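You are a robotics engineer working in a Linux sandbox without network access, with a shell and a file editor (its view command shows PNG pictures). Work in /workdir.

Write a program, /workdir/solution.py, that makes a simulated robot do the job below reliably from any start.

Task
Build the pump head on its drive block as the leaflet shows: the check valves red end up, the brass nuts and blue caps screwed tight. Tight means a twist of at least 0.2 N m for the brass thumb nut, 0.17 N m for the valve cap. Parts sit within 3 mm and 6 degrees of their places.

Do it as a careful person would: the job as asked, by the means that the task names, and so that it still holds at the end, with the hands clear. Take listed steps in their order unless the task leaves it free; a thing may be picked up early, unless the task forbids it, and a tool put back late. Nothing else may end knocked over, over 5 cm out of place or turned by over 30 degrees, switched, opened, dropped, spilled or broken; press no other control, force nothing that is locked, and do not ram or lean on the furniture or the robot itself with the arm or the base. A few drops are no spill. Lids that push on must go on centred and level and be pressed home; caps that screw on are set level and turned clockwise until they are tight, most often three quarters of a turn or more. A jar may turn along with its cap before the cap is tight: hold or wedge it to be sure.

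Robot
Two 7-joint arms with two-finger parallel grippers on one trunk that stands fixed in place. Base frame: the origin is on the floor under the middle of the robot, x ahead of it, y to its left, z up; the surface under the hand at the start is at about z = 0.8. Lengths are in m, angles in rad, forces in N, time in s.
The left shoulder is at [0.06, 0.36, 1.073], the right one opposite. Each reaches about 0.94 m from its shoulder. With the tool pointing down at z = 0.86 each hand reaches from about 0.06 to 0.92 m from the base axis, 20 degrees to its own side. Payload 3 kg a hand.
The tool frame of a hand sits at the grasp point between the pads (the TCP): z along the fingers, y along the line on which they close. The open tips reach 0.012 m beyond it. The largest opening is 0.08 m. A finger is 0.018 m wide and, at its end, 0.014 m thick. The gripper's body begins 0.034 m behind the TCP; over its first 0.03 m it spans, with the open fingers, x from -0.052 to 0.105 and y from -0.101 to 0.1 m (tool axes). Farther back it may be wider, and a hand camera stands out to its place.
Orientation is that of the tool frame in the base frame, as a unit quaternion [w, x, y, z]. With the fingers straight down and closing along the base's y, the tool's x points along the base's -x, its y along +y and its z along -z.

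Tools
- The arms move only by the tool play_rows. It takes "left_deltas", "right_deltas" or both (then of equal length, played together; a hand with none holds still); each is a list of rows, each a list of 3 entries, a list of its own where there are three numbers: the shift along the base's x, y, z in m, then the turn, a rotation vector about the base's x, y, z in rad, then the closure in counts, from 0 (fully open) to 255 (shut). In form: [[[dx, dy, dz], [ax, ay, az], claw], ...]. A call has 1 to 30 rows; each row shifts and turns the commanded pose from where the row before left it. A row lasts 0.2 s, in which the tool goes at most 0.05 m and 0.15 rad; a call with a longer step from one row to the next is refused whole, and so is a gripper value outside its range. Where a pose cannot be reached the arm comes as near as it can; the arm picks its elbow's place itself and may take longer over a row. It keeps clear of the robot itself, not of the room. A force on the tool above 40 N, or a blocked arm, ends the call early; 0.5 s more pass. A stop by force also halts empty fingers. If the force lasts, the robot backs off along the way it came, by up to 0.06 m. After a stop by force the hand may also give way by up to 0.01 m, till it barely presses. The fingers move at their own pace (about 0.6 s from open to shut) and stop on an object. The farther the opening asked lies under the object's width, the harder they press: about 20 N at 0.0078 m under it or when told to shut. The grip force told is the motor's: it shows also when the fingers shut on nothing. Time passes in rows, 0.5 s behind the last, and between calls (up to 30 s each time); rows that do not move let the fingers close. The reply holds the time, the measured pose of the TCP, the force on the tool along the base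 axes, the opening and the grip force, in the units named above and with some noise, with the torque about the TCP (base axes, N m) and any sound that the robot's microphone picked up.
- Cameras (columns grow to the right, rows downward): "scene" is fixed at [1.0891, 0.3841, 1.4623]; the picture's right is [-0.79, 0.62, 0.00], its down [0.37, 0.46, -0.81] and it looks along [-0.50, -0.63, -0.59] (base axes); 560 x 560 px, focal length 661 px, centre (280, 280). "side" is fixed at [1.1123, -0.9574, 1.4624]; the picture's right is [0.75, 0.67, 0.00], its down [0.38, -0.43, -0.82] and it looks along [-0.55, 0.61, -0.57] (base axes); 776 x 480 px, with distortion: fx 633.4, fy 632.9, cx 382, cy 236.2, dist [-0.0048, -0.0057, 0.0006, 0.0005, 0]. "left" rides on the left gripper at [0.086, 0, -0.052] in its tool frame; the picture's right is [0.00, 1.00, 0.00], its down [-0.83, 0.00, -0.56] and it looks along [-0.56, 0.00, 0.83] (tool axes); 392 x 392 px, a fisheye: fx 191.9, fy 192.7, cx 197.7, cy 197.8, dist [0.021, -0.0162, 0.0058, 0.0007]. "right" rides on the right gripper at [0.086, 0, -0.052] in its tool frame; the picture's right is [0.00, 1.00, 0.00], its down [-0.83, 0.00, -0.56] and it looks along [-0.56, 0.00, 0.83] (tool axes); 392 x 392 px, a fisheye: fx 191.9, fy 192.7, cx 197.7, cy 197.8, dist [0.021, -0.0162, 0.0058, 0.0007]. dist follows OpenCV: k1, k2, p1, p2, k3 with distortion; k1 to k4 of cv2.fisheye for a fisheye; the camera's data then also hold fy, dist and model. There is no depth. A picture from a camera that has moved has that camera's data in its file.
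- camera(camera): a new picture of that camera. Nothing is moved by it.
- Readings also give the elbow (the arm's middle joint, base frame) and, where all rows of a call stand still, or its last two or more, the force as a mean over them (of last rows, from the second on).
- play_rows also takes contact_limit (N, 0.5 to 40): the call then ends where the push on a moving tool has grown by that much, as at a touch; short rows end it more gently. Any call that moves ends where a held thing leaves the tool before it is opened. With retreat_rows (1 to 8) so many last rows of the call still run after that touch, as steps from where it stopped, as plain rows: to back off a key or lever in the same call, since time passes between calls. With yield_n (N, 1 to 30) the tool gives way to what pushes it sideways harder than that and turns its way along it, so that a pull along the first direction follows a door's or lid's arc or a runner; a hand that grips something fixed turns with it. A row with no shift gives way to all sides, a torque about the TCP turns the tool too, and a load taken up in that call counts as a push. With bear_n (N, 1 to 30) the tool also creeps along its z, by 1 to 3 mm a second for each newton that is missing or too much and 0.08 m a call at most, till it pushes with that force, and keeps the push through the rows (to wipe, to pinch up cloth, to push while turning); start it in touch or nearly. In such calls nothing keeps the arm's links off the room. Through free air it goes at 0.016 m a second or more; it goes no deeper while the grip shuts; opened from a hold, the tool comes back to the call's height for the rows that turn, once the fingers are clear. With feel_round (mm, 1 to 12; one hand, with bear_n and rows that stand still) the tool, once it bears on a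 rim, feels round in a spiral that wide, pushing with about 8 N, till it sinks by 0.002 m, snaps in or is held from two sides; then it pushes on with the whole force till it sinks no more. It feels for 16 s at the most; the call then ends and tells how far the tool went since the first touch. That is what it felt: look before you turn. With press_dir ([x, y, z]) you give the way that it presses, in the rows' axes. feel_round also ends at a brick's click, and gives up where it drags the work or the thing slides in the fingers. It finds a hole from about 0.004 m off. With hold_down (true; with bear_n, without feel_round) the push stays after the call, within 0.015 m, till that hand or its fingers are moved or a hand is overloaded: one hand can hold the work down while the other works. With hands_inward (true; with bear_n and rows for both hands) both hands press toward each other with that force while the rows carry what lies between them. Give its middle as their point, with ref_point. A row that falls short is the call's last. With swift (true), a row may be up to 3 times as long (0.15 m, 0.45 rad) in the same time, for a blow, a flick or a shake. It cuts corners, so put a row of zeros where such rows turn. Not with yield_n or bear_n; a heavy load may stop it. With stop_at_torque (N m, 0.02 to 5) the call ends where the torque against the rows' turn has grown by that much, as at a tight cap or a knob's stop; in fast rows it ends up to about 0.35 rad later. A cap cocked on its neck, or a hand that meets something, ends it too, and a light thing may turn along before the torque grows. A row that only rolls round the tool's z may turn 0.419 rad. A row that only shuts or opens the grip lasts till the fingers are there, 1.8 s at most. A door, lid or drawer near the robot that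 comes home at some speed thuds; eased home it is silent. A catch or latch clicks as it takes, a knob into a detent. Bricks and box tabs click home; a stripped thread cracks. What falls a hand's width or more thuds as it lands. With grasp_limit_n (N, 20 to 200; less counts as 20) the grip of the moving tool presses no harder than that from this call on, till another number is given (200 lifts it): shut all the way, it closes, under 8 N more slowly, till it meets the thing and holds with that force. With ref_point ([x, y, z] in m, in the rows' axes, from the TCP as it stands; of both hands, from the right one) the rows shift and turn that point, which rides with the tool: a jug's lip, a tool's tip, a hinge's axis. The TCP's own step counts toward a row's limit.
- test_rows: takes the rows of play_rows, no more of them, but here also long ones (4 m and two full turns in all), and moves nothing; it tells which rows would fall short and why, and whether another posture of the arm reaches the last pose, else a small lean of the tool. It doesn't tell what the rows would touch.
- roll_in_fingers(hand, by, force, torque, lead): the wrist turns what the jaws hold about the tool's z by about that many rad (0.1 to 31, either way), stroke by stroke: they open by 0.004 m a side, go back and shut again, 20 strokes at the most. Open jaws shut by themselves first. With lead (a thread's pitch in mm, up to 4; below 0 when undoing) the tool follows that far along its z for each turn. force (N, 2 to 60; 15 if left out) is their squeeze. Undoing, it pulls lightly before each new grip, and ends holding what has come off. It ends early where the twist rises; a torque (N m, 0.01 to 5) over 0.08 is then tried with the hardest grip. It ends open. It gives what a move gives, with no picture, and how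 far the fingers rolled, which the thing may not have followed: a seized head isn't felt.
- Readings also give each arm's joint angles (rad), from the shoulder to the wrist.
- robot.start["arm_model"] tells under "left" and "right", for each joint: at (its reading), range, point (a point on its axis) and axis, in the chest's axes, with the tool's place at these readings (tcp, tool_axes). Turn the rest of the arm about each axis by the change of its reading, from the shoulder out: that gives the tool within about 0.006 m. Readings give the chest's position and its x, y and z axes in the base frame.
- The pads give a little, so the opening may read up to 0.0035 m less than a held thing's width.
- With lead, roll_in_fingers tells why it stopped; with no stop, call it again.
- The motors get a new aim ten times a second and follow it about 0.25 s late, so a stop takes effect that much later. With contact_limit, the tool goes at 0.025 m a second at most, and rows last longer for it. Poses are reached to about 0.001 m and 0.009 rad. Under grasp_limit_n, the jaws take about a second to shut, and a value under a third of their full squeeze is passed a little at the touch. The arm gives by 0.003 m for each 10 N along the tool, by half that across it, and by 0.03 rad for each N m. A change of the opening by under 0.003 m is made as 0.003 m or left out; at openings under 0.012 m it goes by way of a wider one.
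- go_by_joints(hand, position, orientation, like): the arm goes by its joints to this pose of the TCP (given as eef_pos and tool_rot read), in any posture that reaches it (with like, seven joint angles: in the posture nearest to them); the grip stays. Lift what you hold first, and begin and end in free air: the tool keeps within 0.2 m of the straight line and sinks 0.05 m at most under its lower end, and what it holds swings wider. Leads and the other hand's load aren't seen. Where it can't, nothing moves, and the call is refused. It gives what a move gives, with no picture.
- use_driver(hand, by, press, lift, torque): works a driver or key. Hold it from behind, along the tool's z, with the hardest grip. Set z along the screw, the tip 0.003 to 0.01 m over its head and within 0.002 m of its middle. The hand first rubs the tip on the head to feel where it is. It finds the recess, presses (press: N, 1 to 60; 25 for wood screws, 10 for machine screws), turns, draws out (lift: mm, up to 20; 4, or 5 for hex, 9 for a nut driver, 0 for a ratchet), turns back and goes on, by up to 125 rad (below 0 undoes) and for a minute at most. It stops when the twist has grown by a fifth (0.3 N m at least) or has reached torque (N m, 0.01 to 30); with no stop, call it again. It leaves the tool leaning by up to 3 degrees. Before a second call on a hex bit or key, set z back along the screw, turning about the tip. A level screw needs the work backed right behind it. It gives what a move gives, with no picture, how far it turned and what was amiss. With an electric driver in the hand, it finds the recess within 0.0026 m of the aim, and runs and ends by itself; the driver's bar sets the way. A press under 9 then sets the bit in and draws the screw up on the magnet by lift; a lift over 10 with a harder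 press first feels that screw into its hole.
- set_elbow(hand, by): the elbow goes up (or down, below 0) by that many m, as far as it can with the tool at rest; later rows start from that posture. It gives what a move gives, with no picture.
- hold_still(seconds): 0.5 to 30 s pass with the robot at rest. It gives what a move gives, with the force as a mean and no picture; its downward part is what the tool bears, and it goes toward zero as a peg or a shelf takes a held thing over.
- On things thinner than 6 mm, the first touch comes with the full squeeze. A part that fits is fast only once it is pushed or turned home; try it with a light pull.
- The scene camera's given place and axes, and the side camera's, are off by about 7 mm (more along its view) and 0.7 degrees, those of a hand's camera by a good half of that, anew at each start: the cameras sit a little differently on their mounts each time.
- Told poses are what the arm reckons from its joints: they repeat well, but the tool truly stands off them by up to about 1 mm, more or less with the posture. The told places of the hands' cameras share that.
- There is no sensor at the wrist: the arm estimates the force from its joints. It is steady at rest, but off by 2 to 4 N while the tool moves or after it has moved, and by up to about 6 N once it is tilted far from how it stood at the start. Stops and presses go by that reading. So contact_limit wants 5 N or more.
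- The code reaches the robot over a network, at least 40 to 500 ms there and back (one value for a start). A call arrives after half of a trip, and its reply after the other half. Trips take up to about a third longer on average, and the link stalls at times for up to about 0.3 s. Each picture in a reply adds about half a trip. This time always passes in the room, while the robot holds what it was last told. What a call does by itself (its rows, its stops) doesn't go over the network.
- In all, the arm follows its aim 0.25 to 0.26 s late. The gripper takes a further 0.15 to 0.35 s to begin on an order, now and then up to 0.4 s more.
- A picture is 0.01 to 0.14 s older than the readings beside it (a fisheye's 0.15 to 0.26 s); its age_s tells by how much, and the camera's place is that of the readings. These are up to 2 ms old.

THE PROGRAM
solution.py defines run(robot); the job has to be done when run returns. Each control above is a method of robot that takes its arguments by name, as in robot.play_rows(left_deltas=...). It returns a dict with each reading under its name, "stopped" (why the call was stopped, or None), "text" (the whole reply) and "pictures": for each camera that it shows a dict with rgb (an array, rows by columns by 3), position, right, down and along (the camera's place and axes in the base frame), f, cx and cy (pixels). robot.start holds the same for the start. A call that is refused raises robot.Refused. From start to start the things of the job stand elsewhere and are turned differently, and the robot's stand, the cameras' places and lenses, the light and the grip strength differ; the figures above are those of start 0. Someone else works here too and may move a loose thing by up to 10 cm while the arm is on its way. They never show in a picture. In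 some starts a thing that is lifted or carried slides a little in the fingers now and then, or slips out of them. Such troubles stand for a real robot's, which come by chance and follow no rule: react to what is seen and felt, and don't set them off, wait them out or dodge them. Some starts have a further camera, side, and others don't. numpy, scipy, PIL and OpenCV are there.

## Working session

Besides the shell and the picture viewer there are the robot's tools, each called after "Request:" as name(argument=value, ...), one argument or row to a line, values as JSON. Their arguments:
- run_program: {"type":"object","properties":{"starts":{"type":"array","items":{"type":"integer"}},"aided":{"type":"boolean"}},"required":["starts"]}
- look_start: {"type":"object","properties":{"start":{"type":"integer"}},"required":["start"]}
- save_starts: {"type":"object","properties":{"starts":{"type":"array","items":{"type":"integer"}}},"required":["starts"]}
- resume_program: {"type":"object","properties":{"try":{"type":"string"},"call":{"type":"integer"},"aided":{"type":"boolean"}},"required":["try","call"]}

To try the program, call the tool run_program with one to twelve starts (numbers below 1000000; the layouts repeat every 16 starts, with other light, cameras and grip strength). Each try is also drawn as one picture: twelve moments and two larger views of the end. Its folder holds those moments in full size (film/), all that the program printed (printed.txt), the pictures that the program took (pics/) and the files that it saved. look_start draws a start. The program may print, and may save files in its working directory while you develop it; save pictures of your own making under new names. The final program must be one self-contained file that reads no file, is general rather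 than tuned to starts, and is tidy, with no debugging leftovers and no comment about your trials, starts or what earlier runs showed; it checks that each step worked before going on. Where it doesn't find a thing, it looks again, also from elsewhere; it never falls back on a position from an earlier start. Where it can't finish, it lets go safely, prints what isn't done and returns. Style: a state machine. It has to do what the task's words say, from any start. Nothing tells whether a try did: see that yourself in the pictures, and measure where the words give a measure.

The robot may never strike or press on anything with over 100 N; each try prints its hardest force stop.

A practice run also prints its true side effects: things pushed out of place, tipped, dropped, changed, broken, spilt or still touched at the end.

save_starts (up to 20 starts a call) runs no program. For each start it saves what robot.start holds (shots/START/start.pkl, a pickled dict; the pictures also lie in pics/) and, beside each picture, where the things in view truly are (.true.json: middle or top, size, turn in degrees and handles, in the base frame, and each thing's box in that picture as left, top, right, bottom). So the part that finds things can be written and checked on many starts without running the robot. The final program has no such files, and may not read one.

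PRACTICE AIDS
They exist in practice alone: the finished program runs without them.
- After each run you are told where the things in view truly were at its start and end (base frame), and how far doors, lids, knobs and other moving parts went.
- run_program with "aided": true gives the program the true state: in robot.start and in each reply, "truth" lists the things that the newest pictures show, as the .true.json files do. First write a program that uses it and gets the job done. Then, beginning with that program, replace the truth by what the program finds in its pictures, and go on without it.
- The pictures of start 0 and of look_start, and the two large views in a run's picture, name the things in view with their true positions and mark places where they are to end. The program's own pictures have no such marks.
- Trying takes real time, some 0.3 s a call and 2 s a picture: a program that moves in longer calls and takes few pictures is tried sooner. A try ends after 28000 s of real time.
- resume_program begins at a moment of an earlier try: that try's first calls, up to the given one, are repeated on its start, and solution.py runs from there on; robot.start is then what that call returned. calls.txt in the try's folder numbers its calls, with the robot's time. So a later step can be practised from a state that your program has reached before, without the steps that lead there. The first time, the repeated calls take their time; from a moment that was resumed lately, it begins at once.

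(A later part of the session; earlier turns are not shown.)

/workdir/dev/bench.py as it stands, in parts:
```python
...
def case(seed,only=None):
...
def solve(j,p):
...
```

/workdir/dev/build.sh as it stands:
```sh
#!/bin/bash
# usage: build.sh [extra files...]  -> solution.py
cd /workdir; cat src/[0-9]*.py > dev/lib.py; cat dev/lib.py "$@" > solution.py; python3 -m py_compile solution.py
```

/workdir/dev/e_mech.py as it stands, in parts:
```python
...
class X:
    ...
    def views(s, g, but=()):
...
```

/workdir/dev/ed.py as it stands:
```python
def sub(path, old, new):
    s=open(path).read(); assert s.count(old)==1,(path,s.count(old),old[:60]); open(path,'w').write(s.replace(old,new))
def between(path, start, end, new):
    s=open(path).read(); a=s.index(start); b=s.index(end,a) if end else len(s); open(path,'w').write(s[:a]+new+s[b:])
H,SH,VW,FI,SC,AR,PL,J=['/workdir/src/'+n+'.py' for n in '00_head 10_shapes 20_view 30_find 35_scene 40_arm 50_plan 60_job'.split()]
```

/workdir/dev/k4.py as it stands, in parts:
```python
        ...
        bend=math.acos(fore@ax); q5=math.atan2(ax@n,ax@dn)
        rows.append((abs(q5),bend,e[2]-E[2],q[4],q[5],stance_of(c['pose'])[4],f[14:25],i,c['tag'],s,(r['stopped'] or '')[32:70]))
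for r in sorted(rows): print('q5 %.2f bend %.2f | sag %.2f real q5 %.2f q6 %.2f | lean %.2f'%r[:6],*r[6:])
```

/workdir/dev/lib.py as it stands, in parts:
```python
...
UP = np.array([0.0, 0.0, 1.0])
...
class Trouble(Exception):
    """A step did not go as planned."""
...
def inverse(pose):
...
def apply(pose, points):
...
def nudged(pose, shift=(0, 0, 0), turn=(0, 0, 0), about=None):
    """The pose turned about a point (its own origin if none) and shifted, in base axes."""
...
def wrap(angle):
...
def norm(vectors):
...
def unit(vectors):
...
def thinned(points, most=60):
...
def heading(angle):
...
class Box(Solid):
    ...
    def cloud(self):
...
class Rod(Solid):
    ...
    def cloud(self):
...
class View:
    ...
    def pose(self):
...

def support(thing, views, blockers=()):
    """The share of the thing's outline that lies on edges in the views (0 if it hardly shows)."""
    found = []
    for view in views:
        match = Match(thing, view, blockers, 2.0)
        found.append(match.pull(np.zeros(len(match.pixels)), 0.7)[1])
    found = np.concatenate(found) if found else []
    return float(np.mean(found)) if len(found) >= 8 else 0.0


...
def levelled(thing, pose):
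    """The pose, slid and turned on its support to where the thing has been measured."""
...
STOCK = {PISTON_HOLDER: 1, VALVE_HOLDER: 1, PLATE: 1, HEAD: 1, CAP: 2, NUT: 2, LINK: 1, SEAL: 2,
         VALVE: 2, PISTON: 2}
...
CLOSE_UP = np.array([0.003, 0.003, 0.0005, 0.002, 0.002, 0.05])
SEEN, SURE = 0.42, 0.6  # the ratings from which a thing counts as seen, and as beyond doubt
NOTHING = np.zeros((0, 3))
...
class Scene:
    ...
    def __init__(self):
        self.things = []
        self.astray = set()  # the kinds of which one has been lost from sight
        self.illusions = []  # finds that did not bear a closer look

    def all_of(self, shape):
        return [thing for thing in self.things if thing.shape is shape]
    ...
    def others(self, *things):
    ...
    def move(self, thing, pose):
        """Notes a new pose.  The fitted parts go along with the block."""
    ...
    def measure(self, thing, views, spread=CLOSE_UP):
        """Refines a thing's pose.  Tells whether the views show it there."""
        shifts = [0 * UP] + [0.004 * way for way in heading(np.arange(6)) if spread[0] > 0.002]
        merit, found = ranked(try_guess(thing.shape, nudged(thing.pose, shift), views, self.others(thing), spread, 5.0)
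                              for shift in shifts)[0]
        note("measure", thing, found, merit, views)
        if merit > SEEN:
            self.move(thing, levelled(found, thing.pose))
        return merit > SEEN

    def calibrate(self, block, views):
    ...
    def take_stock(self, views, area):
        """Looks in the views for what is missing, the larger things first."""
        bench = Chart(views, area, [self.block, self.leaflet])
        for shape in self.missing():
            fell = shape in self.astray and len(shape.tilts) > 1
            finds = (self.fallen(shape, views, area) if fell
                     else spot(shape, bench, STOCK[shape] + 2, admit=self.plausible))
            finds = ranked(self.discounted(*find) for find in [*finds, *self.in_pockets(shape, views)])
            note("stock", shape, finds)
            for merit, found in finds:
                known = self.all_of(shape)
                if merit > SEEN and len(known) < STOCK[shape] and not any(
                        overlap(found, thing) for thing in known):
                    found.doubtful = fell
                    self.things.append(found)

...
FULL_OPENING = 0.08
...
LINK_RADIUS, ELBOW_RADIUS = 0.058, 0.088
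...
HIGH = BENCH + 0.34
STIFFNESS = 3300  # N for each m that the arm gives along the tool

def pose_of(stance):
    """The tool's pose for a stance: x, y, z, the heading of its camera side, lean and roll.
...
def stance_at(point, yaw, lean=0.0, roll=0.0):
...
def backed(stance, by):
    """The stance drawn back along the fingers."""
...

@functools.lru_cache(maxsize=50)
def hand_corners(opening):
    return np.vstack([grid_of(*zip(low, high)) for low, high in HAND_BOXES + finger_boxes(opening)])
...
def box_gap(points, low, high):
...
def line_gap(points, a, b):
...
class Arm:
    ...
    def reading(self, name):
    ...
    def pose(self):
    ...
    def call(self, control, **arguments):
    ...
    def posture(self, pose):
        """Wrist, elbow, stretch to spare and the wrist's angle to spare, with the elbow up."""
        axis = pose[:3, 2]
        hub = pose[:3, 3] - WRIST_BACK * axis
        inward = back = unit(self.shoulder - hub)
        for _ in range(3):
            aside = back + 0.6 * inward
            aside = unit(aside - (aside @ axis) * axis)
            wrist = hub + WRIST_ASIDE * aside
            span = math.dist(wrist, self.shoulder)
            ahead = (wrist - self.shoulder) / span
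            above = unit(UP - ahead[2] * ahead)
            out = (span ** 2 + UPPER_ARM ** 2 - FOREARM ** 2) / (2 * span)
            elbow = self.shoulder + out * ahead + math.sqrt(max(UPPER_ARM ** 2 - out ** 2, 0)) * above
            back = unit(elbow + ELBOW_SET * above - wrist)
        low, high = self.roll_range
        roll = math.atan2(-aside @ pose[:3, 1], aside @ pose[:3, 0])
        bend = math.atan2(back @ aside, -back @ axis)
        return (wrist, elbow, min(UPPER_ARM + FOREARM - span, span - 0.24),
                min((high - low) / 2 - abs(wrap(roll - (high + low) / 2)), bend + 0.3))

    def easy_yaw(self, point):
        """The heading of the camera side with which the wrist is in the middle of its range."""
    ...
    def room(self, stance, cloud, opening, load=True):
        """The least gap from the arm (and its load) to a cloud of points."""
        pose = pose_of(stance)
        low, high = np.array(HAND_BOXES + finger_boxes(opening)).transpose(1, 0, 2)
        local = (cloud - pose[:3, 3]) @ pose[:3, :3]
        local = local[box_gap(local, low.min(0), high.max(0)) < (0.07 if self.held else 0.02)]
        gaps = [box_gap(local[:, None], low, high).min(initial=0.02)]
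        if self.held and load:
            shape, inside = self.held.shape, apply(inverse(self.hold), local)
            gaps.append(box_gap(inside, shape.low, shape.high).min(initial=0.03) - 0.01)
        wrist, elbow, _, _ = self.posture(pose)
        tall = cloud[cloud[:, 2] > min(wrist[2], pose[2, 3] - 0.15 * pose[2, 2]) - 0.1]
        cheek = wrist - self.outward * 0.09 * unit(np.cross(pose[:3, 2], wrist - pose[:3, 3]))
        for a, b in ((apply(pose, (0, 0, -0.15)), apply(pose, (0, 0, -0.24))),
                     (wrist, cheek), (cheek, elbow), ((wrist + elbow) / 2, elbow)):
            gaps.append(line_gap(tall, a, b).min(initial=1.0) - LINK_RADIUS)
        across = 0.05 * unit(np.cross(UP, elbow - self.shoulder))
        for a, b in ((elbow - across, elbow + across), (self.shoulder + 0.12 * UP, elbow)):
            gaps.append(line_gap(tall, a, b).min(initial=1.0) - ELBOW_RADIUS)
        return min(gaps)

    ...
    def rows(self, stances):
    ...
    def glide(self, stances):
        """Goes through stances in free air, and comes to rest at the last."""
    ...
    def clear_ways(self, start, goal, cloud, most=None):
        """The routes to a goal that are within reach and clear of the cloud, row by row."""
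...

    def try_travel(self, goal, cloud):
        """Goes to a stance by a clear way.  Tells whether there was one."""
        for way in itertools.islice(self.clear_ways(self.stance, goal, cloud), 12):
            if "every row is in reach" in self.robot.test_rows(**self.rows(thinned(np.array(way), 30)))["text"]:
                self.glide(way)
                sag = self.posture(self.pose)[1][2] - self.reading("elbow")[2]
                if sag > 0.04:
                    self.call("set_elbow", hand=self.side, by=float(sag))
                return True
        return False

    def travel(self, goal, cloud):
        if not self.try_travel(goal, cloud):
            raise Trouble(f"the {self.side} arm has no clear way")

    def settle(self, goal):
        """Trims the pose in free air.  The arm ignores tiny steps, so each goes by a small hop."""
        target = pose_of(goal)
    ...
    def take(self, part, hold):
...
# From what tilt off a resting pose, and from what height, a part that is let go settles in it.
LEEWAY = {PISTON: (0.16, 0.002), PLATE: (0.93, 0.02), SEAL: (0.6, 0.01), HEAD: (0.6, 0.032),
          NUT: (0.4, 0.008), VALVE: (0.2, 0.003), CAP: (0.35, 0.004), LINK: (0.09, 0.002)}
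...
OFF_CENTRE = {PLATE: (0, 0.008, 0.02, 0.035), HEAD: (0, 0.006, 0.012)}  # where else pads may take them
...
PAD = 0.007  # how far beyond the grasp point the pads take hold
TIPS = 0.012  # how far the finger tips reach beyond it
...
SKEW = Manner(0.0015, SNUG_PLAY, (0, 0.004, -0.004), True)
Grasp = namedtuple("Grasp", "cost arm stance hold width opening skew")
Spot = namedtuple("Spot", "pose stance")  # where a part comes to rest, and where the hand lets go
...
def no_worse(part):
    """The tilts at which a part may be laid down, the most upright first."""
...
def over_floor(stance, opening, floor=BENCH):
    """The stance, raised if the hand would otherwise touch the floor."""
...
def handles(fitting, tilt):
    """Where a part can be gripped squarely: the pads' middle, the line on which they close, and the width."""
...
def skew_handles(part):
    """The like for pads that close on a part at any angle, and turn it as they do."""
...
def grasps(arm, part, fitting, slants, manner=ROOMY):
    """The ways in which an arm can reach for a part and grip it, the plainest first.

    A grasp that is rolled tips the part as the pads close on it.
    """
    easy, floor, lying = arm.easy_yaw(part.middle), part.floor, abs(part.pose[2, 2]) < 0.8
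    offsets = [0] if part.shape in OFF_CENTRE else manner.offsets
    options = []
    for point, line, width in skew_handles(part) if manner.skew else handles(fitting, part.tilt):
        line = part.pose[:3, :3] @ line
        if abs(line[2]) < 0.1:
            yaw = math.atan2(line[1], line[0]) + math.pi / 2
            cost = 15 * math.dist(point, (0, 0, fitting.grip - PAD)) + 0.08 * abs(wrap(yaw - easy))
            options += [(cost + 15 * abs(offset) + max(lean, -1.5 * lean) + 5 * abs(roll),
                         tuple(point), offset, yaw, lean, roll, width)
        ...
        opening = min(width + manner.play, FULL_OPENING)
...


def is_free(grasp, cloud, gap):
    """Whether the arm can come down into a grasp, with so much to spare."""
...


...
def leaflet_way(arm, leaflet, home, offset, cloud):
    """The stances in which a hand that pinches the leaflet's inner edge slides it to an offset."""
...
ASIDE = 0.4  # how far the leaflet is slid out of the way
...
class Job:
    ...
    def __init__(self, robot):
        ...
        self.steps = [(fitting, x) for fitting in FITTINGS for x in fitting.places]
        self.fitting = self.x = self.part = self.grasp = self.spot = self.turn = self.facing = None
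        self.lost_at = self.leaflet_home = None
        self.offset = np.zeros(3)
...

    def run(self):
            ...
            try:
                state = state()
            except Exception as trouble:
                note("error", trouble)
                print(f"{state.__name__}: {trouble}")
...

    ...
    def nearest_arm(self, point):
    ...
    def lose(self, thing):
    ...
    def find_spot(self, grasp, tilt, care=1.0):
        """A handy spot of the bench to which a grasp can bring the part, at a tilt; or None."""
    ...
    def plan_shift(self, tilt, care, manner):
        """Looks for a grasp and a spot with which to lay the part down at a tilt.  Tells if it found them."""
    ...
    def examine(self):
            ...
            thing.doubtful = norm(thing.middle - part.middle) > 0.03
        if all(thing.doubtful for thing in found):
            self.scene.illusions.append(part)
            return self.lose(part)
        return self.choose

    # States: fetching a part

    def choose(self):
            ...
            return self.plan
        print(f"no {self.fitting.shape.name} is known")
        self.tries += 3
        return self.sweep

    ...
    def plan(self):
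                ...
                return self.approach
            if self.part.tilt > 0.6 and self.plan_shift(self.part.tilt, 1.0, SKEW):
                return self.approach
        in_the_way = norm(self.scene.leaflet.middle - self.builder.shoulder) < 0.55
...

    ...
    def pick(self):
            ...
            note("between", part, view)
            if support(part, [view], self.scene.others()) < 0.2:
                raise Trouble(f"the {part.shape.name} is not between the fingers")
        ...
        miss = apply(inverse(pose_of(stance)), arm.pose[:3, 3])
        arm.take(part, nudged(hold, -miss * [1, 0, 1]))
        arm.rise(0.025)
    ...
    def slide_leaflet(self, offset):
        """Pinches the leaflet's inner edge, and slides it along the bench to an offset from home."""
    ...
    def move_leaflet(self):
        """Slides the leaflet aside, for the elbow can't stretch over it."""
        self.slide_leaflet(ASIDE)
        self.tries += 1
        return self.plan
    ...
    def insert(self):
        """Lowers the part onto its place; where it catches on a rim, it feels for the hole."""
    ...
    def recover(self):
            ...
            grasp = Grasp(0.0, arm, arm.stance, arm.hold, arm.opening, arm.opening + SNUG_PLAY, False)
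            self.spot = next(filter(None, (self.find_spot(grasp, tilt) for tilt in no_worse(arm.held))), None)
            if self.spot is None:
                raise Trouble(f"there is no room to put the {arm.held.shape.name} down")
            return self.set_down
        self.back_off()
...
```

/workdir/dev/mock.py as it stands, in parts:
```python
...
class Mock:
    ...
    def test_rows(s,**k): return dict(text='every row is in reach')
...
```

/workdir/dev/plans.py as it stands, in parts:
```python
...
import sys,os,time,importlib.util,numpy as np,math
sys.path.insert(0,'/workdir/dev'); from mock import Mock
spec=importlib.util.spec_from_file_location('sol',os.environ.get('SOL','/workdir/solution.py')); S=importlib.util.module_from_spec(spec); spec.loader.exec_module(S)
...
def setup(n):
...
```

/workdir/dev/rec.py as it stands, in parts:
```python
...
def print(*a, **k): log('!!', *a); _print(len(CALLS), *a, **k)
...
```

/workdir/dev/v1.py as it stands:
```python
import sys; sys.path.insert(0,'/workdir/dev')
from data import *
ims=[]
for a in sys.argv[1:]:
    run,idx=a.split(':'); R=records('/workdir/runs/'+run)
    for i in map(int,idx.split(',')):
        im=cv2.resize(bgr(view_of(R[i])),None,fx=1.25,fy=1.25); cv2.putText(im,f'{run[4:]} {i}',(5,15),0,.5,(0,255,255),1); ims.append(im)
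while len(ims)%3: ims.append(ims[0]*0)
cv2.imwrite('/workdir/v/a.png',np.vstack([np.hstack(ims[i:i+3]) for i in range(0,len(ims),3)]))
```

```bash
cd /workdir && export OMP_NUM_THREADS=1; python3 dev/lg.py 026_start3 198 230 -v | cut -c1-150; timeout 200 python3 dev/v1.py 026_start3:88 026_start8:77 028_start35:250 028_start42:248 028_start43:53 028_start37:198
```

```text
198 measure nut [-.5 .4 -.2] merit .83 [#76 #77 #78] <true [1.1 -.5 -.3] z.8 yaw-159 tilt0>
198 PICK t446 nut@[.475 -.125 .8]/-.0
204 between sup .00 #79 <true [52.1 69.5 -.5] z.8 yaw-154 tilt0>
204 !! pick: the nut is not between the fingers
204 RECOVER t457 nut@[.475 -.125 .8]/-.0
205 SEARCH t460 nut@[.475 -.125 .8]/-.0
216 measure nut [-2.8 4.5 .1] merit .00 [#81 #82 #83 #84] <true [54.9 65. -.6] z.8 yaw-154 tilt0>
216 stock head [.18[.3 .007]] <true [52.1 69.5 -.5] z.8 yaw-154 tilt0>
216 stock nut [.81[.528 -.056] .05[.676 .026] .04[.667 -.019] ] <true [52.1 69.5 -.5] z.8 yaw-154 tilt0>
216 stock seal [.03[.669 -.014] .03[.669 .024] .02[.668 .008]] <true [52.1 69.5 -.5] z.8 yaw-154 tilt0>
216 stock piston [.20[.67 -.025] .17[.651 .006] .16[.652 -.025] ] <true [52.1 69.5 -.5] z.8 yaw-154 tilt0>
216 PLAN t481 nut@[.475 -.125 .8]/-.0
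216 APPROACH t481 nut@[.527 -.056 .8]/.0 left [.527 -.057 .816 .524 .2 .] spot None
223 measure nut [-.2 -.5 .1] merit .77 [#85 #86 #87] <true [.2 .6 -.6] z.8 yaw-154 tilt0>
223 PICK t503 nut@[.527 -.056 .8]/.0
228 between sup .00 #88 <true [.2 .6 -.5] z.8 yaw-154 tilt0>
228 !! pick: the nut is not between the fingers
228 RECOVER t511 nut@[.527 -.056 .8]/.0
229 SEARCH t514 nut@[.527 -.056 .8]/.0
```

View /workdir/v/a.png

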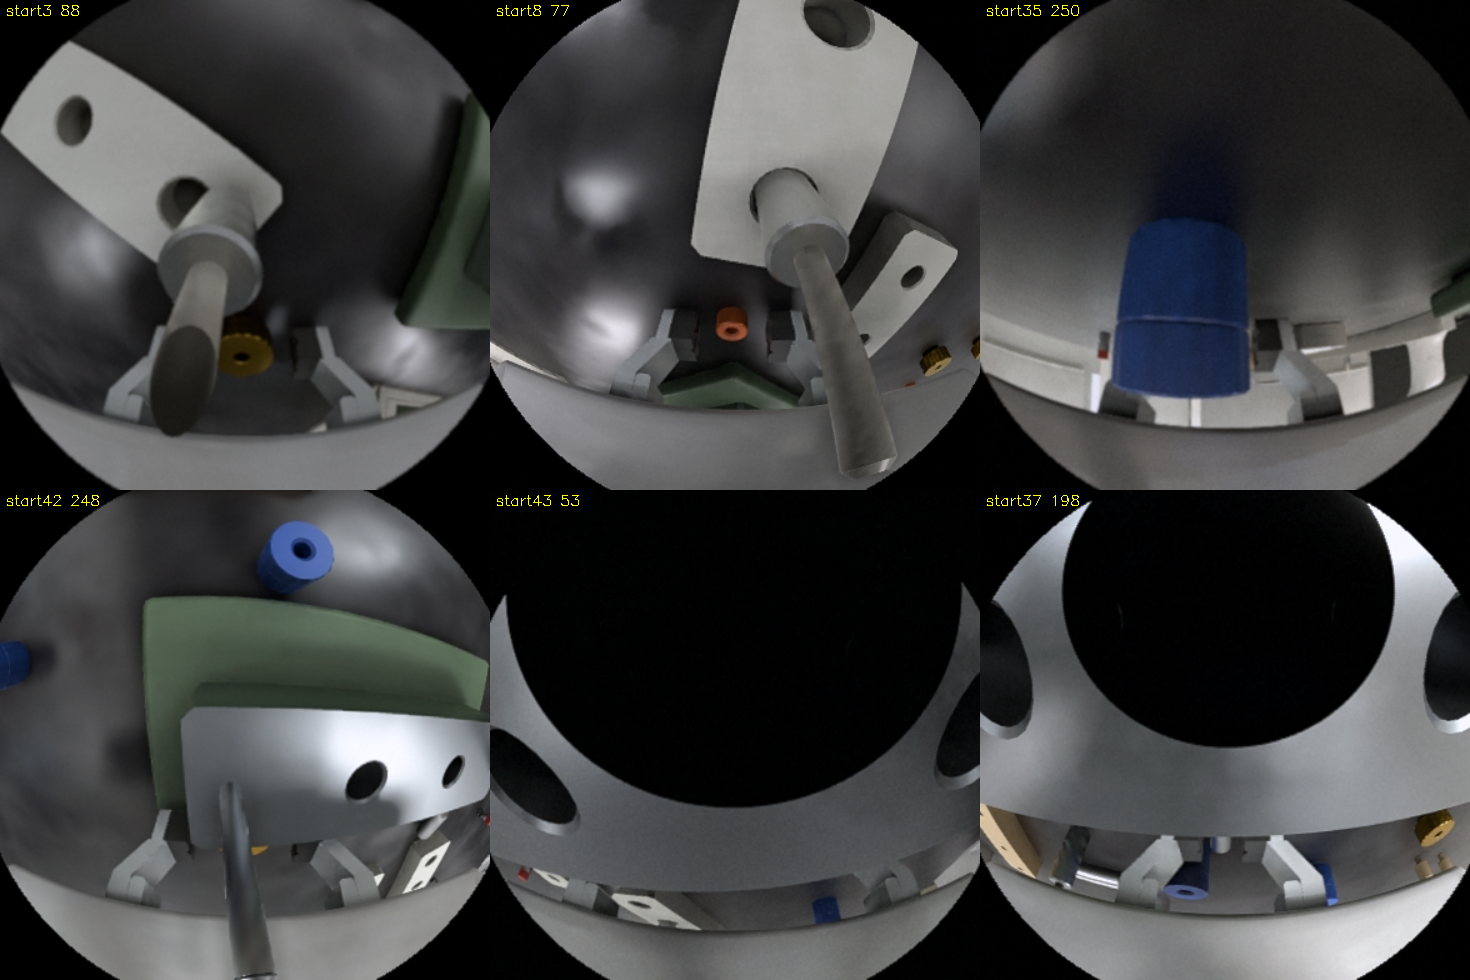

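```bash
cd /workdir && export OMP_NUM_THREADS=1; cat > /tmp/e3.py <<'E'
import sys; sys.path.insert(0,'/workdir/dev')
from ed import *
# vision
sub(VW,'''def support(thing, views, blockers=()):
    """The share of the thing's outline that lies on edges in the views (0 if it hardly shows)."""''',
'''def support(thing, views, blockers=(), if_hidden=0.0):
    """The share of the thing's outline that lies on edges in the views."""''')
sub(VW,"if len(found) >= 8 else 0.0","if len(found) >= 8 else if_hidden")
sub(SC,"SEEN, SURE = 0.42, 0.6  # the ratings from which a thing counts as seen, and as beyond doubt",
 "FAINT, SEEN, SURE = 0.32, 0.42, 0.6  # ratings: worth a try when all else fails, seen, beyond doubt")
sub(SC,'''        self.illusions = []  # finds that did not bear a closer look
''','''        self.illusions = []  # finds that did not bear a closer look
        self.least = SEEN  # the rating from which a fallen part counts as seen
''')
sub(SC,'''        if merit > SEEN:
            self.move(thing, levelled(found, thing.pose))
        return merit > SEEN
''','''        seen = merit > (self.least if thing.tilt > 0.05 else SEEN)
        if seen:
            self.move(thing, levelled(found, thing.pose))
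        return seen
''')
sub(SC,"                if merit > SEEN and len(known) < STOCK[shape] and not any(","                if merit > (self.least if fell else SEEN) and len(known) < STOCK[shape] and not any(")
# arm
sub(AR,"STIFFNESS = 3300","SIDE_LIMIT = 0.76  # how far to either side the arms may go, clear of what stands beside the bench\nSTIFFNESS = 3300")
sub(AR,'''        bend = math.atan2(back @ aside, -back @ axis)
''','''        bend = axis @ unit(back[2] * back - UP)  # below 0 the tool is flatter than the forearm
''')
sub(AR,'''        gaps = [box_gap(local[:, None], low, high).min(initial=0.02)]
''','''        gaps = [box_gap(local[:, None], low, high).min(initial=0.02),
                SIDE_LIMIT - np.abs(apply(pose, hand_corners(opening))[:, 1]).max()]
''')
sub(AR,'''            gaps.append(line_gap(tall, a, b).min(initial=1.0) - LINK_RADIUS)
''','''            gaps.append(line_gap(tall, a, b).min(initial=SIDE_LIMIT - abs(b[1])) - LINK_RADIUS)
''')
sub(AR,'''            gaps.append(line_gap(tall, a, b).min(initial=1.0) - ELBOW_RADIUS)
''','''            gaps.append(line_gap(tall, a, b).min(initial=SIDE_LIMIT - abs(b[1])) - ELBOW_RADIUS)
''')
between(AR,'    def try_travel','    def travel','''    def try_travel(self, goal, cloud):
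        """Goes to a stance by a clear way.  Tells whether there was one."""
        for way in itertools.islice(self.clear_ways(self.stance, goal, cloud), 12):
            if "every row is in reach" in self.robot.test_rows(**self.rows(thinned(np.array(way), 30)))["text"]:
                for stretch in stretches(way):
                    self.glide(stretch)
                    self.lift_elbow()
                return True
        return False

    def lift_elbow(self):
        """Brings the elbow back up where it has swung aside."""
        sag = self.posture(self.pose)[1][2] - self.reading("elbow")[2]
        if sag > 0.03:
            self.call("set_elbow", hand=self.side, by=float(sag))

''')
sub(AR,'''@functools.lru_cache(maxsize=50)
def hand_corners''','''def stretches(way):
    """A way cut into pieces, in none of which the tool turns far."""
    turned = np.cumsum(norm(np.diff(way, axis=0, prepend=way[:1])[:, 3:]))
    count = max(1, math.ceil(turned[-1] / 1.6))
    pieces = np.split(way, np.searchsorted(turned, np.arange(1, count) * turned[-1] / count) + 1)
    return [list(piece) for piece in pieces]


@functools.lru_cache(maxsize=50)
def hand_corners''')
# planning
sub(PL,"PLATE: (0.93, 0.02)","PLATE: (0.6, 0.042)")
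between(PL,'''    A grasp that is rolled tips''','def is_free','''    Where the pads do not meet the part squarely, they turn it as they close.
    """
    easy, floor, lying = arm.easy_yaw(part.middle), part.floor, abs(part.pose[2, 2]) < 0.8
    offsets = [0] if part.shape in OFF_CENTRE else manner.offsets
    most_slope = 0.45 if part.leans and not part.shape.is_round else 0.132
    options = []
    for point, line, width in skew_handles(part) if manner.skew else handles(fitting, part.tilt):
        line = part.pose[:3, :3] @ line
        if abs(line[2]) < most_slope:
            yaw = math.atan2(line[1], line[0]) + math.pi / 2
            cost = 15 * math.dist(point, (0, 0, fitting.grip - PAD)) + 0.08 * abs(wrap(yaw - easy))
            for (lean, roll), offset, share in itertools.product(
                    slants, offsets, (0, 0.6) if abs(line[2]) > 0.132 else (0,)):
                roll -= share * line[2]
                options.append((cost + 15 * abs(offset) + max(lean, -1.5 * lean) + 5 * abs(roll + line[2]),
                                tuple(point), tuple(line), offset, yaw, lean, roll, width))
    for cost, point, line, offset, yaw, lean, roll, width in sorted(options):
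        point = apply(part.pose, point) + offset * heading(yaw)
        opening = min(width + manner.play, FULL_OPENING)
        stance = over_floor(backed(stance_at(point, yaw, lean, roll), PAD), opening, floor)
        tool = pose_of(stance)
        tips = apply(tool, [(x, 0, TIPS) for x in (-0.009, 0.009)])[:, 2].min()
        if tips < (point[2] - 0.002 if lying else floor + part.shape.height - 0.004):
            tool = nudged(tool, turn=np.cross(tool[:3, 1], line), about=apply(tool, (0, 0, PAD)))
            yield Grasp(cost, arm, stance, inverse(tool) @ part.pose, width, opening, manner.skew)


''')
# job
sub(J,"self.fitting = self.x = self.part = self.grasp = self.spot = self.turn = self.facing = None\n        self.lost_at = self.leaflet_home = None",
"self.fitting = self.x = self.part = self.grasp = self.spot = self.turn = self.facing = None\n        self.origin = self.lost_at = self.leaflet_home = None")
sub(J,'''            try:
                state = state()
''','''            self.scene.least = max(FAINT, SEEN - 0.01 * self.tries)
            try:
                state = state()
''')
sub(J,'''        if all(thing.doubtful for thing in found):
            self.scene.illusions.append(part)
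            return self.lose(part)
        return self.choose
''','''        if all(thing.doubtful for thing in found):
            self.scene.illusions.append(part)
            self.tries += 1
        if found:
            return self.choose
        return self.search if self.lost_at is not None and len(self.scene.illusions) % 3 else self.sweep
''')
sub(J,'''        print(f"no {self.fitting.shape.name} is known")
''','''        print(f"no {self.fitting.shape.name} is known")
        self.scene.astray.add(self.fitting.shape)
''')
sub(J,'''            if self.part.tilt > 0.6 and self.plan_shift(self.part.tilt, 1.0, SKEW):
''','''            tilt = min(no_worse(self.part), key=lambda tilt: abs(tilt - self.part.tilt))
            if self.part.tilt > 0.1 and self.plan_shift(tilt, 1.0, SKEW):
''')
sub(J,"            if support(part, [view], self.scene.others()) < 0.2:","            if support(part, [view], self.scene.others(), if_hidden=1.0) < 0.08:")
sub(J,'''        arm.take(part, nudged(hold''','''        self.origin = Spot(part.pose, stance)
        arm.take(part, nudged(hold''')
sub(J,'''            self.spot = next(filter(None, (self.find_spot(grasp, tilt) for tilt in no_worse(arm.held))), None)
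            if self.spot is None:
                raise Trouble(f"there is no room to put the {arm.held.shape.name} down")
''','''            spots = (self.find_spot(grasp, tilt) for tilt in no_worse(arm.held))
            self.spot = next(filter(None, spots), self.origin)
''')
sub(J,"        self.slide_leaflet(ASIDE)\n","        self.slide_leaflet(ASIDE)\n")
E
python3 /tmp/e3.py; dev/build.sh dev/rec.py; (timeout 500 python3 dev/plans.py 0 1 2 3 4 5 6 7 > /tmp/p1.txt 2>&1 &  timeout 500 python3 dev/plans.py 8 9 10 11 12 13 14 15 > /tmp/p2.txt 2>&1; wait); cat /tmp/p1.txt /tmp/p2.txt | cut -c1-420
```

```text
0 0s 
1 27s seal(0.90,0.04,r0.90) 13s l l0.70->(0.72,0.02); **the leaflet cannot be slid along; seal(0.93,-0.23,r0.88) r l0.48->(0.82,-0.30); cap(0.90,0.14,r0.87) l l0.48->(0.74,0.00); **back the leaflet cannot be slid along
2 9s **the leaflet cannot be slid along; **plate(0.94,-0.44,r0.89) 4s drag; **back the leaflet cannot be slid along
3 10s LEAFLET for plate(0.93,-0.28,r0.88) 6s [ 0.46 -0.17  0.92 -2.85  1.03  1.32]; plate(0.93,-0.28,r0.88) r l0.48->(0.80,-0.36); seal(0.89,-0.02,r0.89) r l0.58->(0.72,0.00); seal(0.73,0.18,r0.69) l l0.00->(0.70,0.06); nut(0.86,-0.19,r0.82) r l-0.20->(0.80,-0.18); valve(0.85,0.06,r0.84) l l-0.20->(0.74,0.00); capillary(0.67,0.14,r0.65) r l0.00->(0.68,0.08); BACK [ 0.41 -0.57  0.92  0.29 -1.03 -1.32]
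4 3s seal(0.74,0.09,r0.74) direct l0.20; nut(0.83,-0.18,r0.79) r l-0.20->(0.80,-0.18); cap(0.45,-0.23,r0.41) r l0.20->(0.44,-0.18)
5 4s seal(0.77,0.21,r0.72) l l0.00->(0.56,0.22); nut(0.77,-0.01,r0.80) r l-0.20->(0.72,0.02); valve(0.73,0.12,r0.71) l l0.00->(0.72,0.02); cap(0.82,-0.07,r0.82) r l0.35->(0.78,-0.10); capillary(0.85,0.06,r0.85) 3s l l0.35->(0.56,0.06)
6 3s piston(0.78,-0.05,r0.78) direct l-0.20; piston(0.78,-0.10,r0.77) r l0.00->(0.64,-0.14); seal(0.86,-0.19,r0.82) r l-0.20->(0.62,-0.16); valve(0.63,-0.27,r0.58) r l0.00->(0.58,-0.20); cap(0.82,0.05,r0.82) 2s l l0.20->(0.60,0.02)
7 26s **the leaflet cannot be slid along; valve(0.91,-0.09,r0.89) r l0.58->(0.76,-0.10); **back the leaflet cannot be slid along
8 7s seal(0.80,-0.10,r0.78) direct l0.20; nut(0.84,-0.02,r0.85) l l0.48->(0.76,-0.04); valve(0.69,0.15,r0.67) direct l-0.20; cap(0.78,0.07,r0.78) l l0.00->(0.72,0.02); capillary(0.67,0.23,r0.62) 3s l l0.00->(0.66,0.12)
9 29s plate(0.59,-0.46,r0.54) r l0.00 ROLL-0.12->(0.74,-0.44); seal(0.85,0.14,r0.82) l l-0.20->(0.74,-0.02); nut(0.56,-0.21,r0.52) r l0.20->(0.58,-0.18); **the leaflet cannot be slid along; nut(0.92,-0.18,r0.88) r l-0.53->(0.82,-0.28); valve(0.87,0.02,r0.88) r l0.70->(0.76,-0.04); **back the leaflet cannot be slid along
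10 1s cap(0.86,-0.25,r0.81) r l-0.20->(0.82,-0.32); capillary(0.51,-0.17,r0.49) direct l0.20
11 4s seal(0.79,-0.04,r0.80) direct l0.20; seal(0.68,0.20,r0.64) l l0.00->(0.52,0.24); head(0.83,-0.11,r0.81) r l0.35->(0.80,-0.16); valve(0.74,0.03,r0.76) direct l0.20; capillary(0.88,-0.04,r0.88) 3s l l0.48->(0.76,-0.04)
12 60s plate(0.88,-0.43,r0.83) r l-0.20->(0.82,-0.44); seal(0.76,0.06,r0.76) l l0.00->(0.72,0.02); valve(0.81,-0.10,r0.79) direct l-0.20; **the leaflet cannot be slid along; cap(0.87,-0.13,r0.84) r l-0.20->(0.80,-0.16); cap(0.93,-0.30,r0.88) r l0.48->(0.82,-0.30); capillary(0.55,0.06,r0.57) r l0.00->(0.52,0.06); **back the leaflet cannot be slid along
13 5s seal(0.74,0.27,r0.69) l l0.00->(0.68,0.08); cap(0.79,-0.05,r0.79) r l-0.20->(0.76,-0.04); cap(0.86,0.17,r0.83) l l-0.20->(0.70,0.06); capillary(0.68,0.26,r0.63) 3s l l0.00->(0.66,0.12)
14 13s nut(0.55,-0.38,r0.49) r l0.35->(0.58,-0.38); valve(0.86,-0.12,r0.84) 10s r l0.48->(0.80,-0.18); valve(0.72,0.14,r0.70) l l0.00->(0.68,0.08); cap(0.83,-0.26,r0.78) r l0.20->(0.82,-0.26); cap(0.82,-0.08,r0.81) r l0.35->(0.78,-0.10)
15 33s seal(0.49,-0.22,r0.45) direct l-0.20; seal(0.80,0.08,r0.79) l l0.00->(0.72,0.02); **the leaflet cannot be slid along; nut(0.90,-0.53,r0.86) r l0.35->(0.80,-0.52); valve(0.74,0.10,r0.72) direct l-0.20; cap(0.88,-0.18,r0.84) r l-0.20->(0.80,-0.18); cap(0.92,-0.06,r0.91) r l0.80->(0.78,-0.10); **back the leaflet cannot be slid along
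```

```bash
cd /workdir && export OMP_NUM_THREADS=1; cat > /tmp/t3.py <<'E'
import sys; sys.path.insert(0,'/workdir/dev')
from plans import *
np.set_printoptions(precision=2,suppress=True,linewidth=200)
import inspect
for n in (0,1,2,3,7,9,12,15):
    j=setup(n); L=j.scene.leaflet; arm=j.nearest_arm(L.middle); cloud=j.scene.cloud(L); out=[]
    for lim in (0.76,0.9):
        S.SIDE_LIMIT=lim
        try: w=S.leaflet_way(arm,L,L.pose,S.ASIDE,cloud); 
        except S.Trouble: out.append('no'); continue
        b=[]; Y=[]
        for s in w:
            p=S.pose_of(s); wr,e,_,_=arm.posture(p); ah=S.unit(wr-arm.shoulder); back=S.unit(e+S.ELBOW_SET*S.unit(S.UP-ah[2]*ah)-wr); b.append(p[:3,2]@S.unit(back[2]*back-S.UP))
            Y.append([abs(S.apply(p,S.hand_corners(.05))[:,1]).max(),abs(wr[1]),abs(e[1]),wr[0],e[0]])
        out.append(f"{w[0]}->{w[-1][:2]} bend {min(b):.2f} Y {np.max(Y,0)}")
    print(n,round(L.pose[1,3],2),*out)
E
timeout 300 python3 /tmp/t3.py; grep -l "pinch" runs/*/log.txt; grep -h "pinch\|  slid " runs/02[5-8]*/log.txt | cut -c1-130 | head -30
```

```text
0 -0.58 no no
1 -0.41 no no
2 -0.48 no no
3 -0.37 [ 0.46 -0.17  0.92 -2.85  1.03  1.32]->[ 0.41 -0.57] bend -0.09 Y [0.58 0.38 0.37 0.39 0.21] [ 0.46 -0.17  0.92 -2.85  1.03  1.32]->[ 0.41 -0.57] bend -0.09 Y [0.58 0.38 0.37 0.39 0.21]
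7 -0.52 no no
9 -0.43 no no
12 -0.42 no no
15 -0.48 no no
runs/024_start15/log.txt
runs/025_start2/log.txt
runs/025_start7/log.txt
runs/026_start1/log.txt
runs/027_start26/log.txt
runs/028_start35/log.txt
runs/028_start37/log.txt
runs/028_start43/log.txt
runs/028_start46/log.txt
 165   pinch [ 0.4537 -0.2797  0.9167  0.619  -0.9502 -1.0349] 0.0031 [2.2000 -1.8000 -0.3000] <true [ 0.5 -0.5  0. ] z0.8 yaw89 t
 166   slid None 0.0031 [3.2000 -1.3000 -0.7000] <true [ 0.5 -0.5  0. ] z0.8 yaw89 tilt0>
1006   pinch [ 0.4001 -0.6792  0.9167  0.6201 -0.9502 -1.0349] 0.0031 [1.3000 -3.5000 0.2000] 
1007   slid None 0.0031 [0.2000 -4.5000 -0.6000] 
 593   pinch [ 0.4714 -0.3211  0.9167  0.6198 -0.9502 -1.0349] 0.0031 [-0.6000 -4.3000 3.7000] <true [-0.3  0.7  0. ] z0.8 yaw130 
 594   slid stopped in row 13 (right hand): the force on the tool changed by as much as was asked; the commanded pose now lies on 
 913   pinch [ 0.4178 -0.5689  0.9167  0.6241 -0.9502 -1.0349] 0.0031 [1.8000 -3.6000 4.6000] 
 914   slid None 0.0031 [0.6000 -4.7000 5.1000] 
 264   pinch [ 0.469  -0.2092  0.9167  0.6077 -0.9502 -1.0349] 0.0030 [0.5000 -2.3000 -2.5000] <true [-0.2 -0.3 -0.4] z0.8 yaw151 
 265   slid None 0.0030 [-0.8000 -2.6000 -3.0000] <true [-0.2 -0.3 -0.4] z0.8 yaw151 tilt0>
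1142   pinch [ 0.414  -0.6078  0.9167  0.625  -0.9502 -1.0349] 0.0030 [0.2000 -2.7000 -2.3000] 
1143   slid None 0.0030 [0.2000 -3.6000 0.4000] 
 173   pinch [ 0.4151 -0.2191  0.8907 -2.7964  1.0281  1.3175] 0.0029 [-2.5000 -1.5000 1.0000] <true [0.2 0.4 0.1] z0.798 yaw-150 
 174   slid None 0.0029 [-1.4000 -0.6000 1.0000] <true [0.2 0.4 0.1] z0.798 yaw-150 tilt90>
 398   pinch [ 0.3746 -0.6198  0.8907 -2.849   1.0281  1.3175] 0.0029 [-1.3000 -1.6000 3.4000] 
 399   slid None 0.0029 [-2.5000 -1.5000 2.3000] 
 286   pinch [ 0.4604 -0.1673  0.9167  0.6284 -0.9502 -1.0349] 0.0030 [-0.1000 0.1000 0.5000] <true [-0.2 -0.6  0. ] z0.8 yaw15 ti
 287   slid None 0.0030 [0.9000 0.3000 -0.7000] <true [-0.2 -0.6  0. ] z0.8 yaw15 tilt0>
1530   pinch [ 0.4107 -0.5676  0.9167 -2.5148  0.9502  1.0349] 0.0030 [0.6000 -0.5000 -0.4000] 
1531   slid None 0.0030 [0.6000 -1.4000 -1.1000] 
 380   pinch [ 0.4507 -0.2125  0.9167  0.7003 -0.9502 -1.0349] 0.0031 [-0.9000 2.4000 -0.8000] 
 381   slid None 0.0031 [-1.3000 1.9000 -1.0000] 
 503   pinch [ 0.4793 -0.3442  0.9167  0.57   -0.9502 -1.0349] 0.0030 [-3.5000 -0.7000 -2.9000] <true [ 0.  -0.3 -0.4] z0.8 yaw103
 504   slid stopped in row 18 (right hand): the force on the tool changed by as much as was asked; the commanded pose now lies on 
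1796   pinch [ 0.4182 -0.6767  0.9167  0.6312 -0.9502 -1.0349] 0.0030 [-4.9000 -0.2000 -1.1000] 
1797   slid None 0.0030 [-2.8000 -3.9000 -0.9000] 
 783   pinch [ 0.4602 -0.2032  0.8907 -2.5103  0.9502  1.0349] 0.0030 [-2.1000 1.0000 2.9000] <true [0.2 0.5 0.1] z0.8 yaw-8 tilt9
 784   slid None 0.0030 [-0.7000 1.2000 0.9000] <true [0.2 0.5 0.1] z0.8 yaw-8 tilt90>
1168   pinch [ 0.4088 -0.6022  0.8907 -2.5168  0.9502  1.0349] 0.0030 [-2.5000 1.6000 3.3000] 
1169   slid None 0.0030 [-0.9000 -1.1000 4.6000] 
```

```bash
cd /workdir && export OMP_NUM_THREADS=1; sed -i "s/rows.append((abs(q5),bend,/rows.append((ax@dn,abs(ax@n),/; s/'q5 %.2f bend %.2f | sag/'dn %.2f side %.2f | sag/" dev/k4.py; timeout 400 python3 dev/k4.py | awk '$2<0.1' | cut -c1-130 | head -50
```

```text
dn -0.64 side 0.32 | sag -0.00 real q5 -2.58 q6 0.85 | lean 1.05 028_start35 813 set_down right 
dn -0.61 side 0.19 | sag 0.02 real q5 2.77 q6 0.64 | lean 1.37 028_start35 523 set_down right 
dn -0.56 side 0.42 | sag -0.00 real q5 2.49 q6 0.83 | lean 1.37 028_start45 522 set_down right 
dn -0.53 side 0.24 | sag -0.00 real q5 -2.62 q6 0.61 | lean 1.06 028_start42 1281 set_down right 
dn -0.50 side 0.70 | sag 0.00 real q5 -2.13 q6 1.02 | lean 1.18 028_start42 349 set_down left 
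dn -0.45 side 0.27 | sag -0.00 real q5 2.48 q6 0.53 | lean 1.07 028_start45 1127 set_down right 
dn -0.44 side 0.37 | sag 0.03 real q5 -2.38 q6 0.34 | lean 1.07 028_start43 1406 set_down right 
dn -0.39 side 0.60 | sag 0.01 real q5 -2.01 q6 0.64 | lean 1.18 028_start47 409 set_down left 
dn -0.37 side 0.04 | sag -0.00 real q5 -2.63 q6 0.38 | lean 1.03 028_start33 998 set_down right 
dn -0.36 side 0.89 | sag 0.00 real q5 -1.96 q6 1.36 | lean 1.37 028_start38 256 set_down right 
dn -0.35 side 0.44 | sag 0.01 real q5 2.13 q6 0.38 | lean 0.95 028_start40 1371 set_down right 
dn -0.31 side 0.53 | sag 0.15 real q5 0.17 q6 -0.20 | lean 1.18 028_start36 161 set_down right he arm was blocked (upper arm on so
dn -0.29 side 0.26 | sag 0.01 real q5 -2.27 q6 0.58 | lean 0.98 028_start35 619 set_down right 
dn -0.25 side 0.55 | sag 0.00 real q5 -1.96 q6 0.68 | lean 1.01 028_start33 1120 set_down right 
dn -0.18 side 0.74 | sag 0.15 real q5 0.18 q6 0.11 | lean 1.19 028_start36 162 set_down right he arm was blocked (upper arm on som
dn -0.13 side 0.59 | sag 0.01 real q5 1.53 q6 0.48 | lean 1.06 028_start35 1507 set_down left 
dn -0.12 side 0.79 | sag 0.02 real q5 -1.53 q6 0.61 | lean 1.05 028_start45 936 set_down right 
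dn -0.09 side 0.69 | sag 0.12 real q5 0.13 q6 0.11 | lean 1.07 028_start36 160 set_down right the arm was blocked; the commanded p
dn -0.01 side 0.85 | sag 0.01 real q5 1.33 q6 0.84 | lean 1.18 028_start35 262 set_down right 
dn -0.00 side 0.85 | sag 0.00 real q5 1.60 q6 1.04 | lean 1.18 028_start40 137 set_down right 
dn 0.02 side 0.71 | sag 0.00 real q5 1.54 q6 0.78 | lean 0.94 028_start33 913 set_down right 
dn 0.03 side 0.72 | sag 0.00 real q5 -1.65 q6 0.93 | lean 0.97 028_start38 390 set_down left 
dn 0.06 side 0.88 | sag 0.00 real q5 1.62 q6 1.17 | lean 1.18 028_start37 135 set_down right 
```

```bash
cd /workdir && export OMP_NUM_THREADS=1; python3 - <<'E'
import sys; sys.path.insert(0,'/workdir/dev')
from ed import *
sub(AR,'''        bend = axis @ unit(back[2] * back - UP)  # below 0 the tool is flatter than the forearm
''','''        under = unit(back[2] * back - UP)
        bend = axis @ under + 0.4 * (axis @ np.cross(back, under)) ** 2  # below 0 the wrist would flip
''')
E
dev/build.sh dev/rec.py; timeout 300 python3 /tmp/t3.py | cut -c1-100; (timeout 500 python3 dev/bench.py 0 60 > /tmp/b1.txt 2>&1 &  timeout 500 python3 dev/bench.py 60 60 > /tmp/b2.txt 2>&1; wait); grep -h "BAD\|^\[" /tmp/b1.txt /tmp/b2.txt | cut -c1-200; cat /tmp/b1.txt /tmp/b2.txt | wc -l
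```

```text
0 -0.58 no no
1 -0.41 [ 0.47 -0.21  0.92 -2.53  0.95  1.03]->[ 0.41 -0.61] bend -0.31 Y [0.62 0.44 0.39 0.38 0.2 ]
2 -0.48 [ 0.46 -0.28  0.92  0.28 -1.03 -1.32]->[ 0.4  -0.68] bend -0.42 Y [0.69 0.49 0.42 0.39 0.21]
3 -0.37 [ 0.46 -0.17  0.92  0.63 -0.95 -1.03]->[ 0.41 -0.57] bend -0.19 Y [0.58 0.4  0.37 0.37 0.19]
7 -0.52 no no
9 -0.43 [ 0.46 -0.23  0.92  0.63 -0.95 -1.03]->[ 0.41 -0.63] bend -0.36 Y [0.64 0.46 0.39 0.37 0.19]
12 -0.42 [ 0.46 -0.21  0.89 -2.49  0.95  1.03]->[ 0.41 -0.61] bend -0.35 Y [0.63 0.45 0.4  0.37 0.2 
15 -0.48 [ 0.45 -0.28  0.92  0.31 -1.03 -1.32]->[ 0.41 -0.68] bend -0.41 Y [0.69 0.49 0.42 0.38 0.21
[(('cap', True), 13), (('capillary', True), 7), (('head', True), 2), (('nut', True), 10), (('piston', True), 12), (('plate', True), 1), (('seal', True), 7), (('valve', True), 8)]
BAD 76 L12 nut t0.8 z15 at[ 0.738 -0.197] blk[0.054 0.042] gap5 6s LEAFLET STUCK
BAD 114 L2 plate t1.6 z0 at[ 0.869 -0.386] blk[-0.077 -0.208] gap16 290s LEAFLET STUCK
[(('cap', True), 5), (('capillary', True), 6), (('head', True), 8), (('nut', False), 1), (('nut', True), 8), (('piston', True), 9), (('plate', False), 1), (('plate', True), 4), (('seal', True), 5), ((
122
```

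```bash
cd /workdir && export OMP_NUM_THREADS=1; python3 - <<'E'
import sys; sys.path.insert(0,'/workdir/dev')
from ed import *
sub(AR,"axis @ under + 0.4 * (axis","axis @ under + 0.7 * (axis")
sub(AR,"bend + 0.3))","bend + 0.24))")
E
dev/build.sh dev/rec.py; timeout 300 python3 /tmp/t3.py | cut -c1-130; cat > /tmp/t4.py <<'E'
import sys; sys.path.insert(0,'/workdir/dev')
from bench import *
import cProfile,pstats
j,p,name=case(114); print(name)
pr=cProfile.Profile(); pr.enable()
import signal
def stop(*a): raise KeyboardInterrupt
signal.signal(signal.SIGALRM,stop); signal.alarm(60)
try: print(solve(j,p))
except KeyboardInterrupt: pass
pr.disable(); pstats.Stats(pr).sort_stats('cumtime').print_stats(14)
E
timeout 200 python3 /tmp/t4.py | tail -22 | cut -c1-150
```

```text
0 -0.58 no no
1 -0.41 [ 0.47 -0.21  0.92 -2.53  0.95  1.03]->[ 0.41 -0.61] bend -0.31 Y [0.62 0.44 0.39 0.38 0.2 ] [ 0.47 -0.21  0.92 -2.53  0.9
2 -0.48 [ 0.47 -0.28  0.89 -2.53  0.95  1.03]->[ 0.42 -0.68] bend -0.48 Y [0.69 0.52 0.43 0.39 0.21] [ 0.47 -0.28  0.89 -2.53  0.9
3 -0.37 [ 0.46 -0.17  0.92  0.63 -0.95 -1.03]->[ 0.41 -0.57] bend -0.19 Y [0.58 0.4  0.37 0.37 0.19] [ 0.46 -0.17  0.92  0.63 -0.9
7 -0.52 [ 0.47 -0.32  0.92  0.29 -1.03 -1.32]->[ 0.42 -0.72] bend -0.48 Y [0.73 0.53 0.44 0.4  0.22] [ 0.47 -0.32  0.92  0.29 -1.0
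9 -0.43 [ 0.46 -0.23  0.92  0.63 -0.95 -1.03]->[ 0.41 -0.63] bend -0.36 Y [0.64 0.46 0.39 0.37 0.19] [ 0.46 -0.23  0.92  0.63 -0.9
12 -0.42 [ 0.46 -0.21  0.89 -2.49  0.95  1.03]->[ 0.41 -0.61] bend -0.35 Y [0.63 0.45 0.4  0.37 0.2 ] [ 0.46 -0.21  0.89 -2.49  0.
15 -0.48 [ 0.45 -0.28  0.92  0.65 -0.95 -1.03]->[ 0.41 -0.68] bend -0.47 Y [0.69 0.51 0.41 0.36 0.18] [ 0.45 -0.28  0.92  0.65 -0.
         51415801 function calls (51272573 primitive calls) in 59.935 seconds

   Ordered by: cumulative time
   List reduced from 307 to 14 due to restriction <14>

   ncalls  tottime  percall  cumtime  percall filename:lineno(function)
        4    0.000    0.000  106.816   26.704 /workdir/solution.py:2034(<genexpr>)
        6    0.000    0.000   70.695   11.783 /workdir/solution.py:1886(find_spot)
        1    0.000    0.000   60.000   60.000 /workdir/solution.py:2485(plan)
        1    0.000    0.000   60.000   60.000 /workdir/solution.py:2468(g)
        1    0.000    0.000   60.000   60.000 /workdir/solution.py:2026(plan)
 143217/1    0.074    0.000   60.000   60.000 {built-in method builtins.any}
        4    0.000    0.000   59.999   15.000 /workdir/solution.py:1903(plan_shift)
        8    0.000    0.000   59.247    7.406 {built-in method builtins.next}
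        6    0.000    0.000   59.246    9.874 /workdir/solution.py:1900(<genexpr>)
        6    0.006    0.001   59.246    9.874 /workdir/solution.py:1898(<genexpr>)
      788    0.353    0.000   52.198    0.066 /workdir/solution.py:1876(<genexpr>)
      772    0.005    0.000   51.489    0.067 /workdir/solution.py:1879(is_handy)
   141678    8.042    0.000   26.131    0.000 /workdir/solution.py:1571(way_to_lay)
   142452    2.202    0.000   25.347    0.000 /workdir/solution.py:1531(grasps)
```

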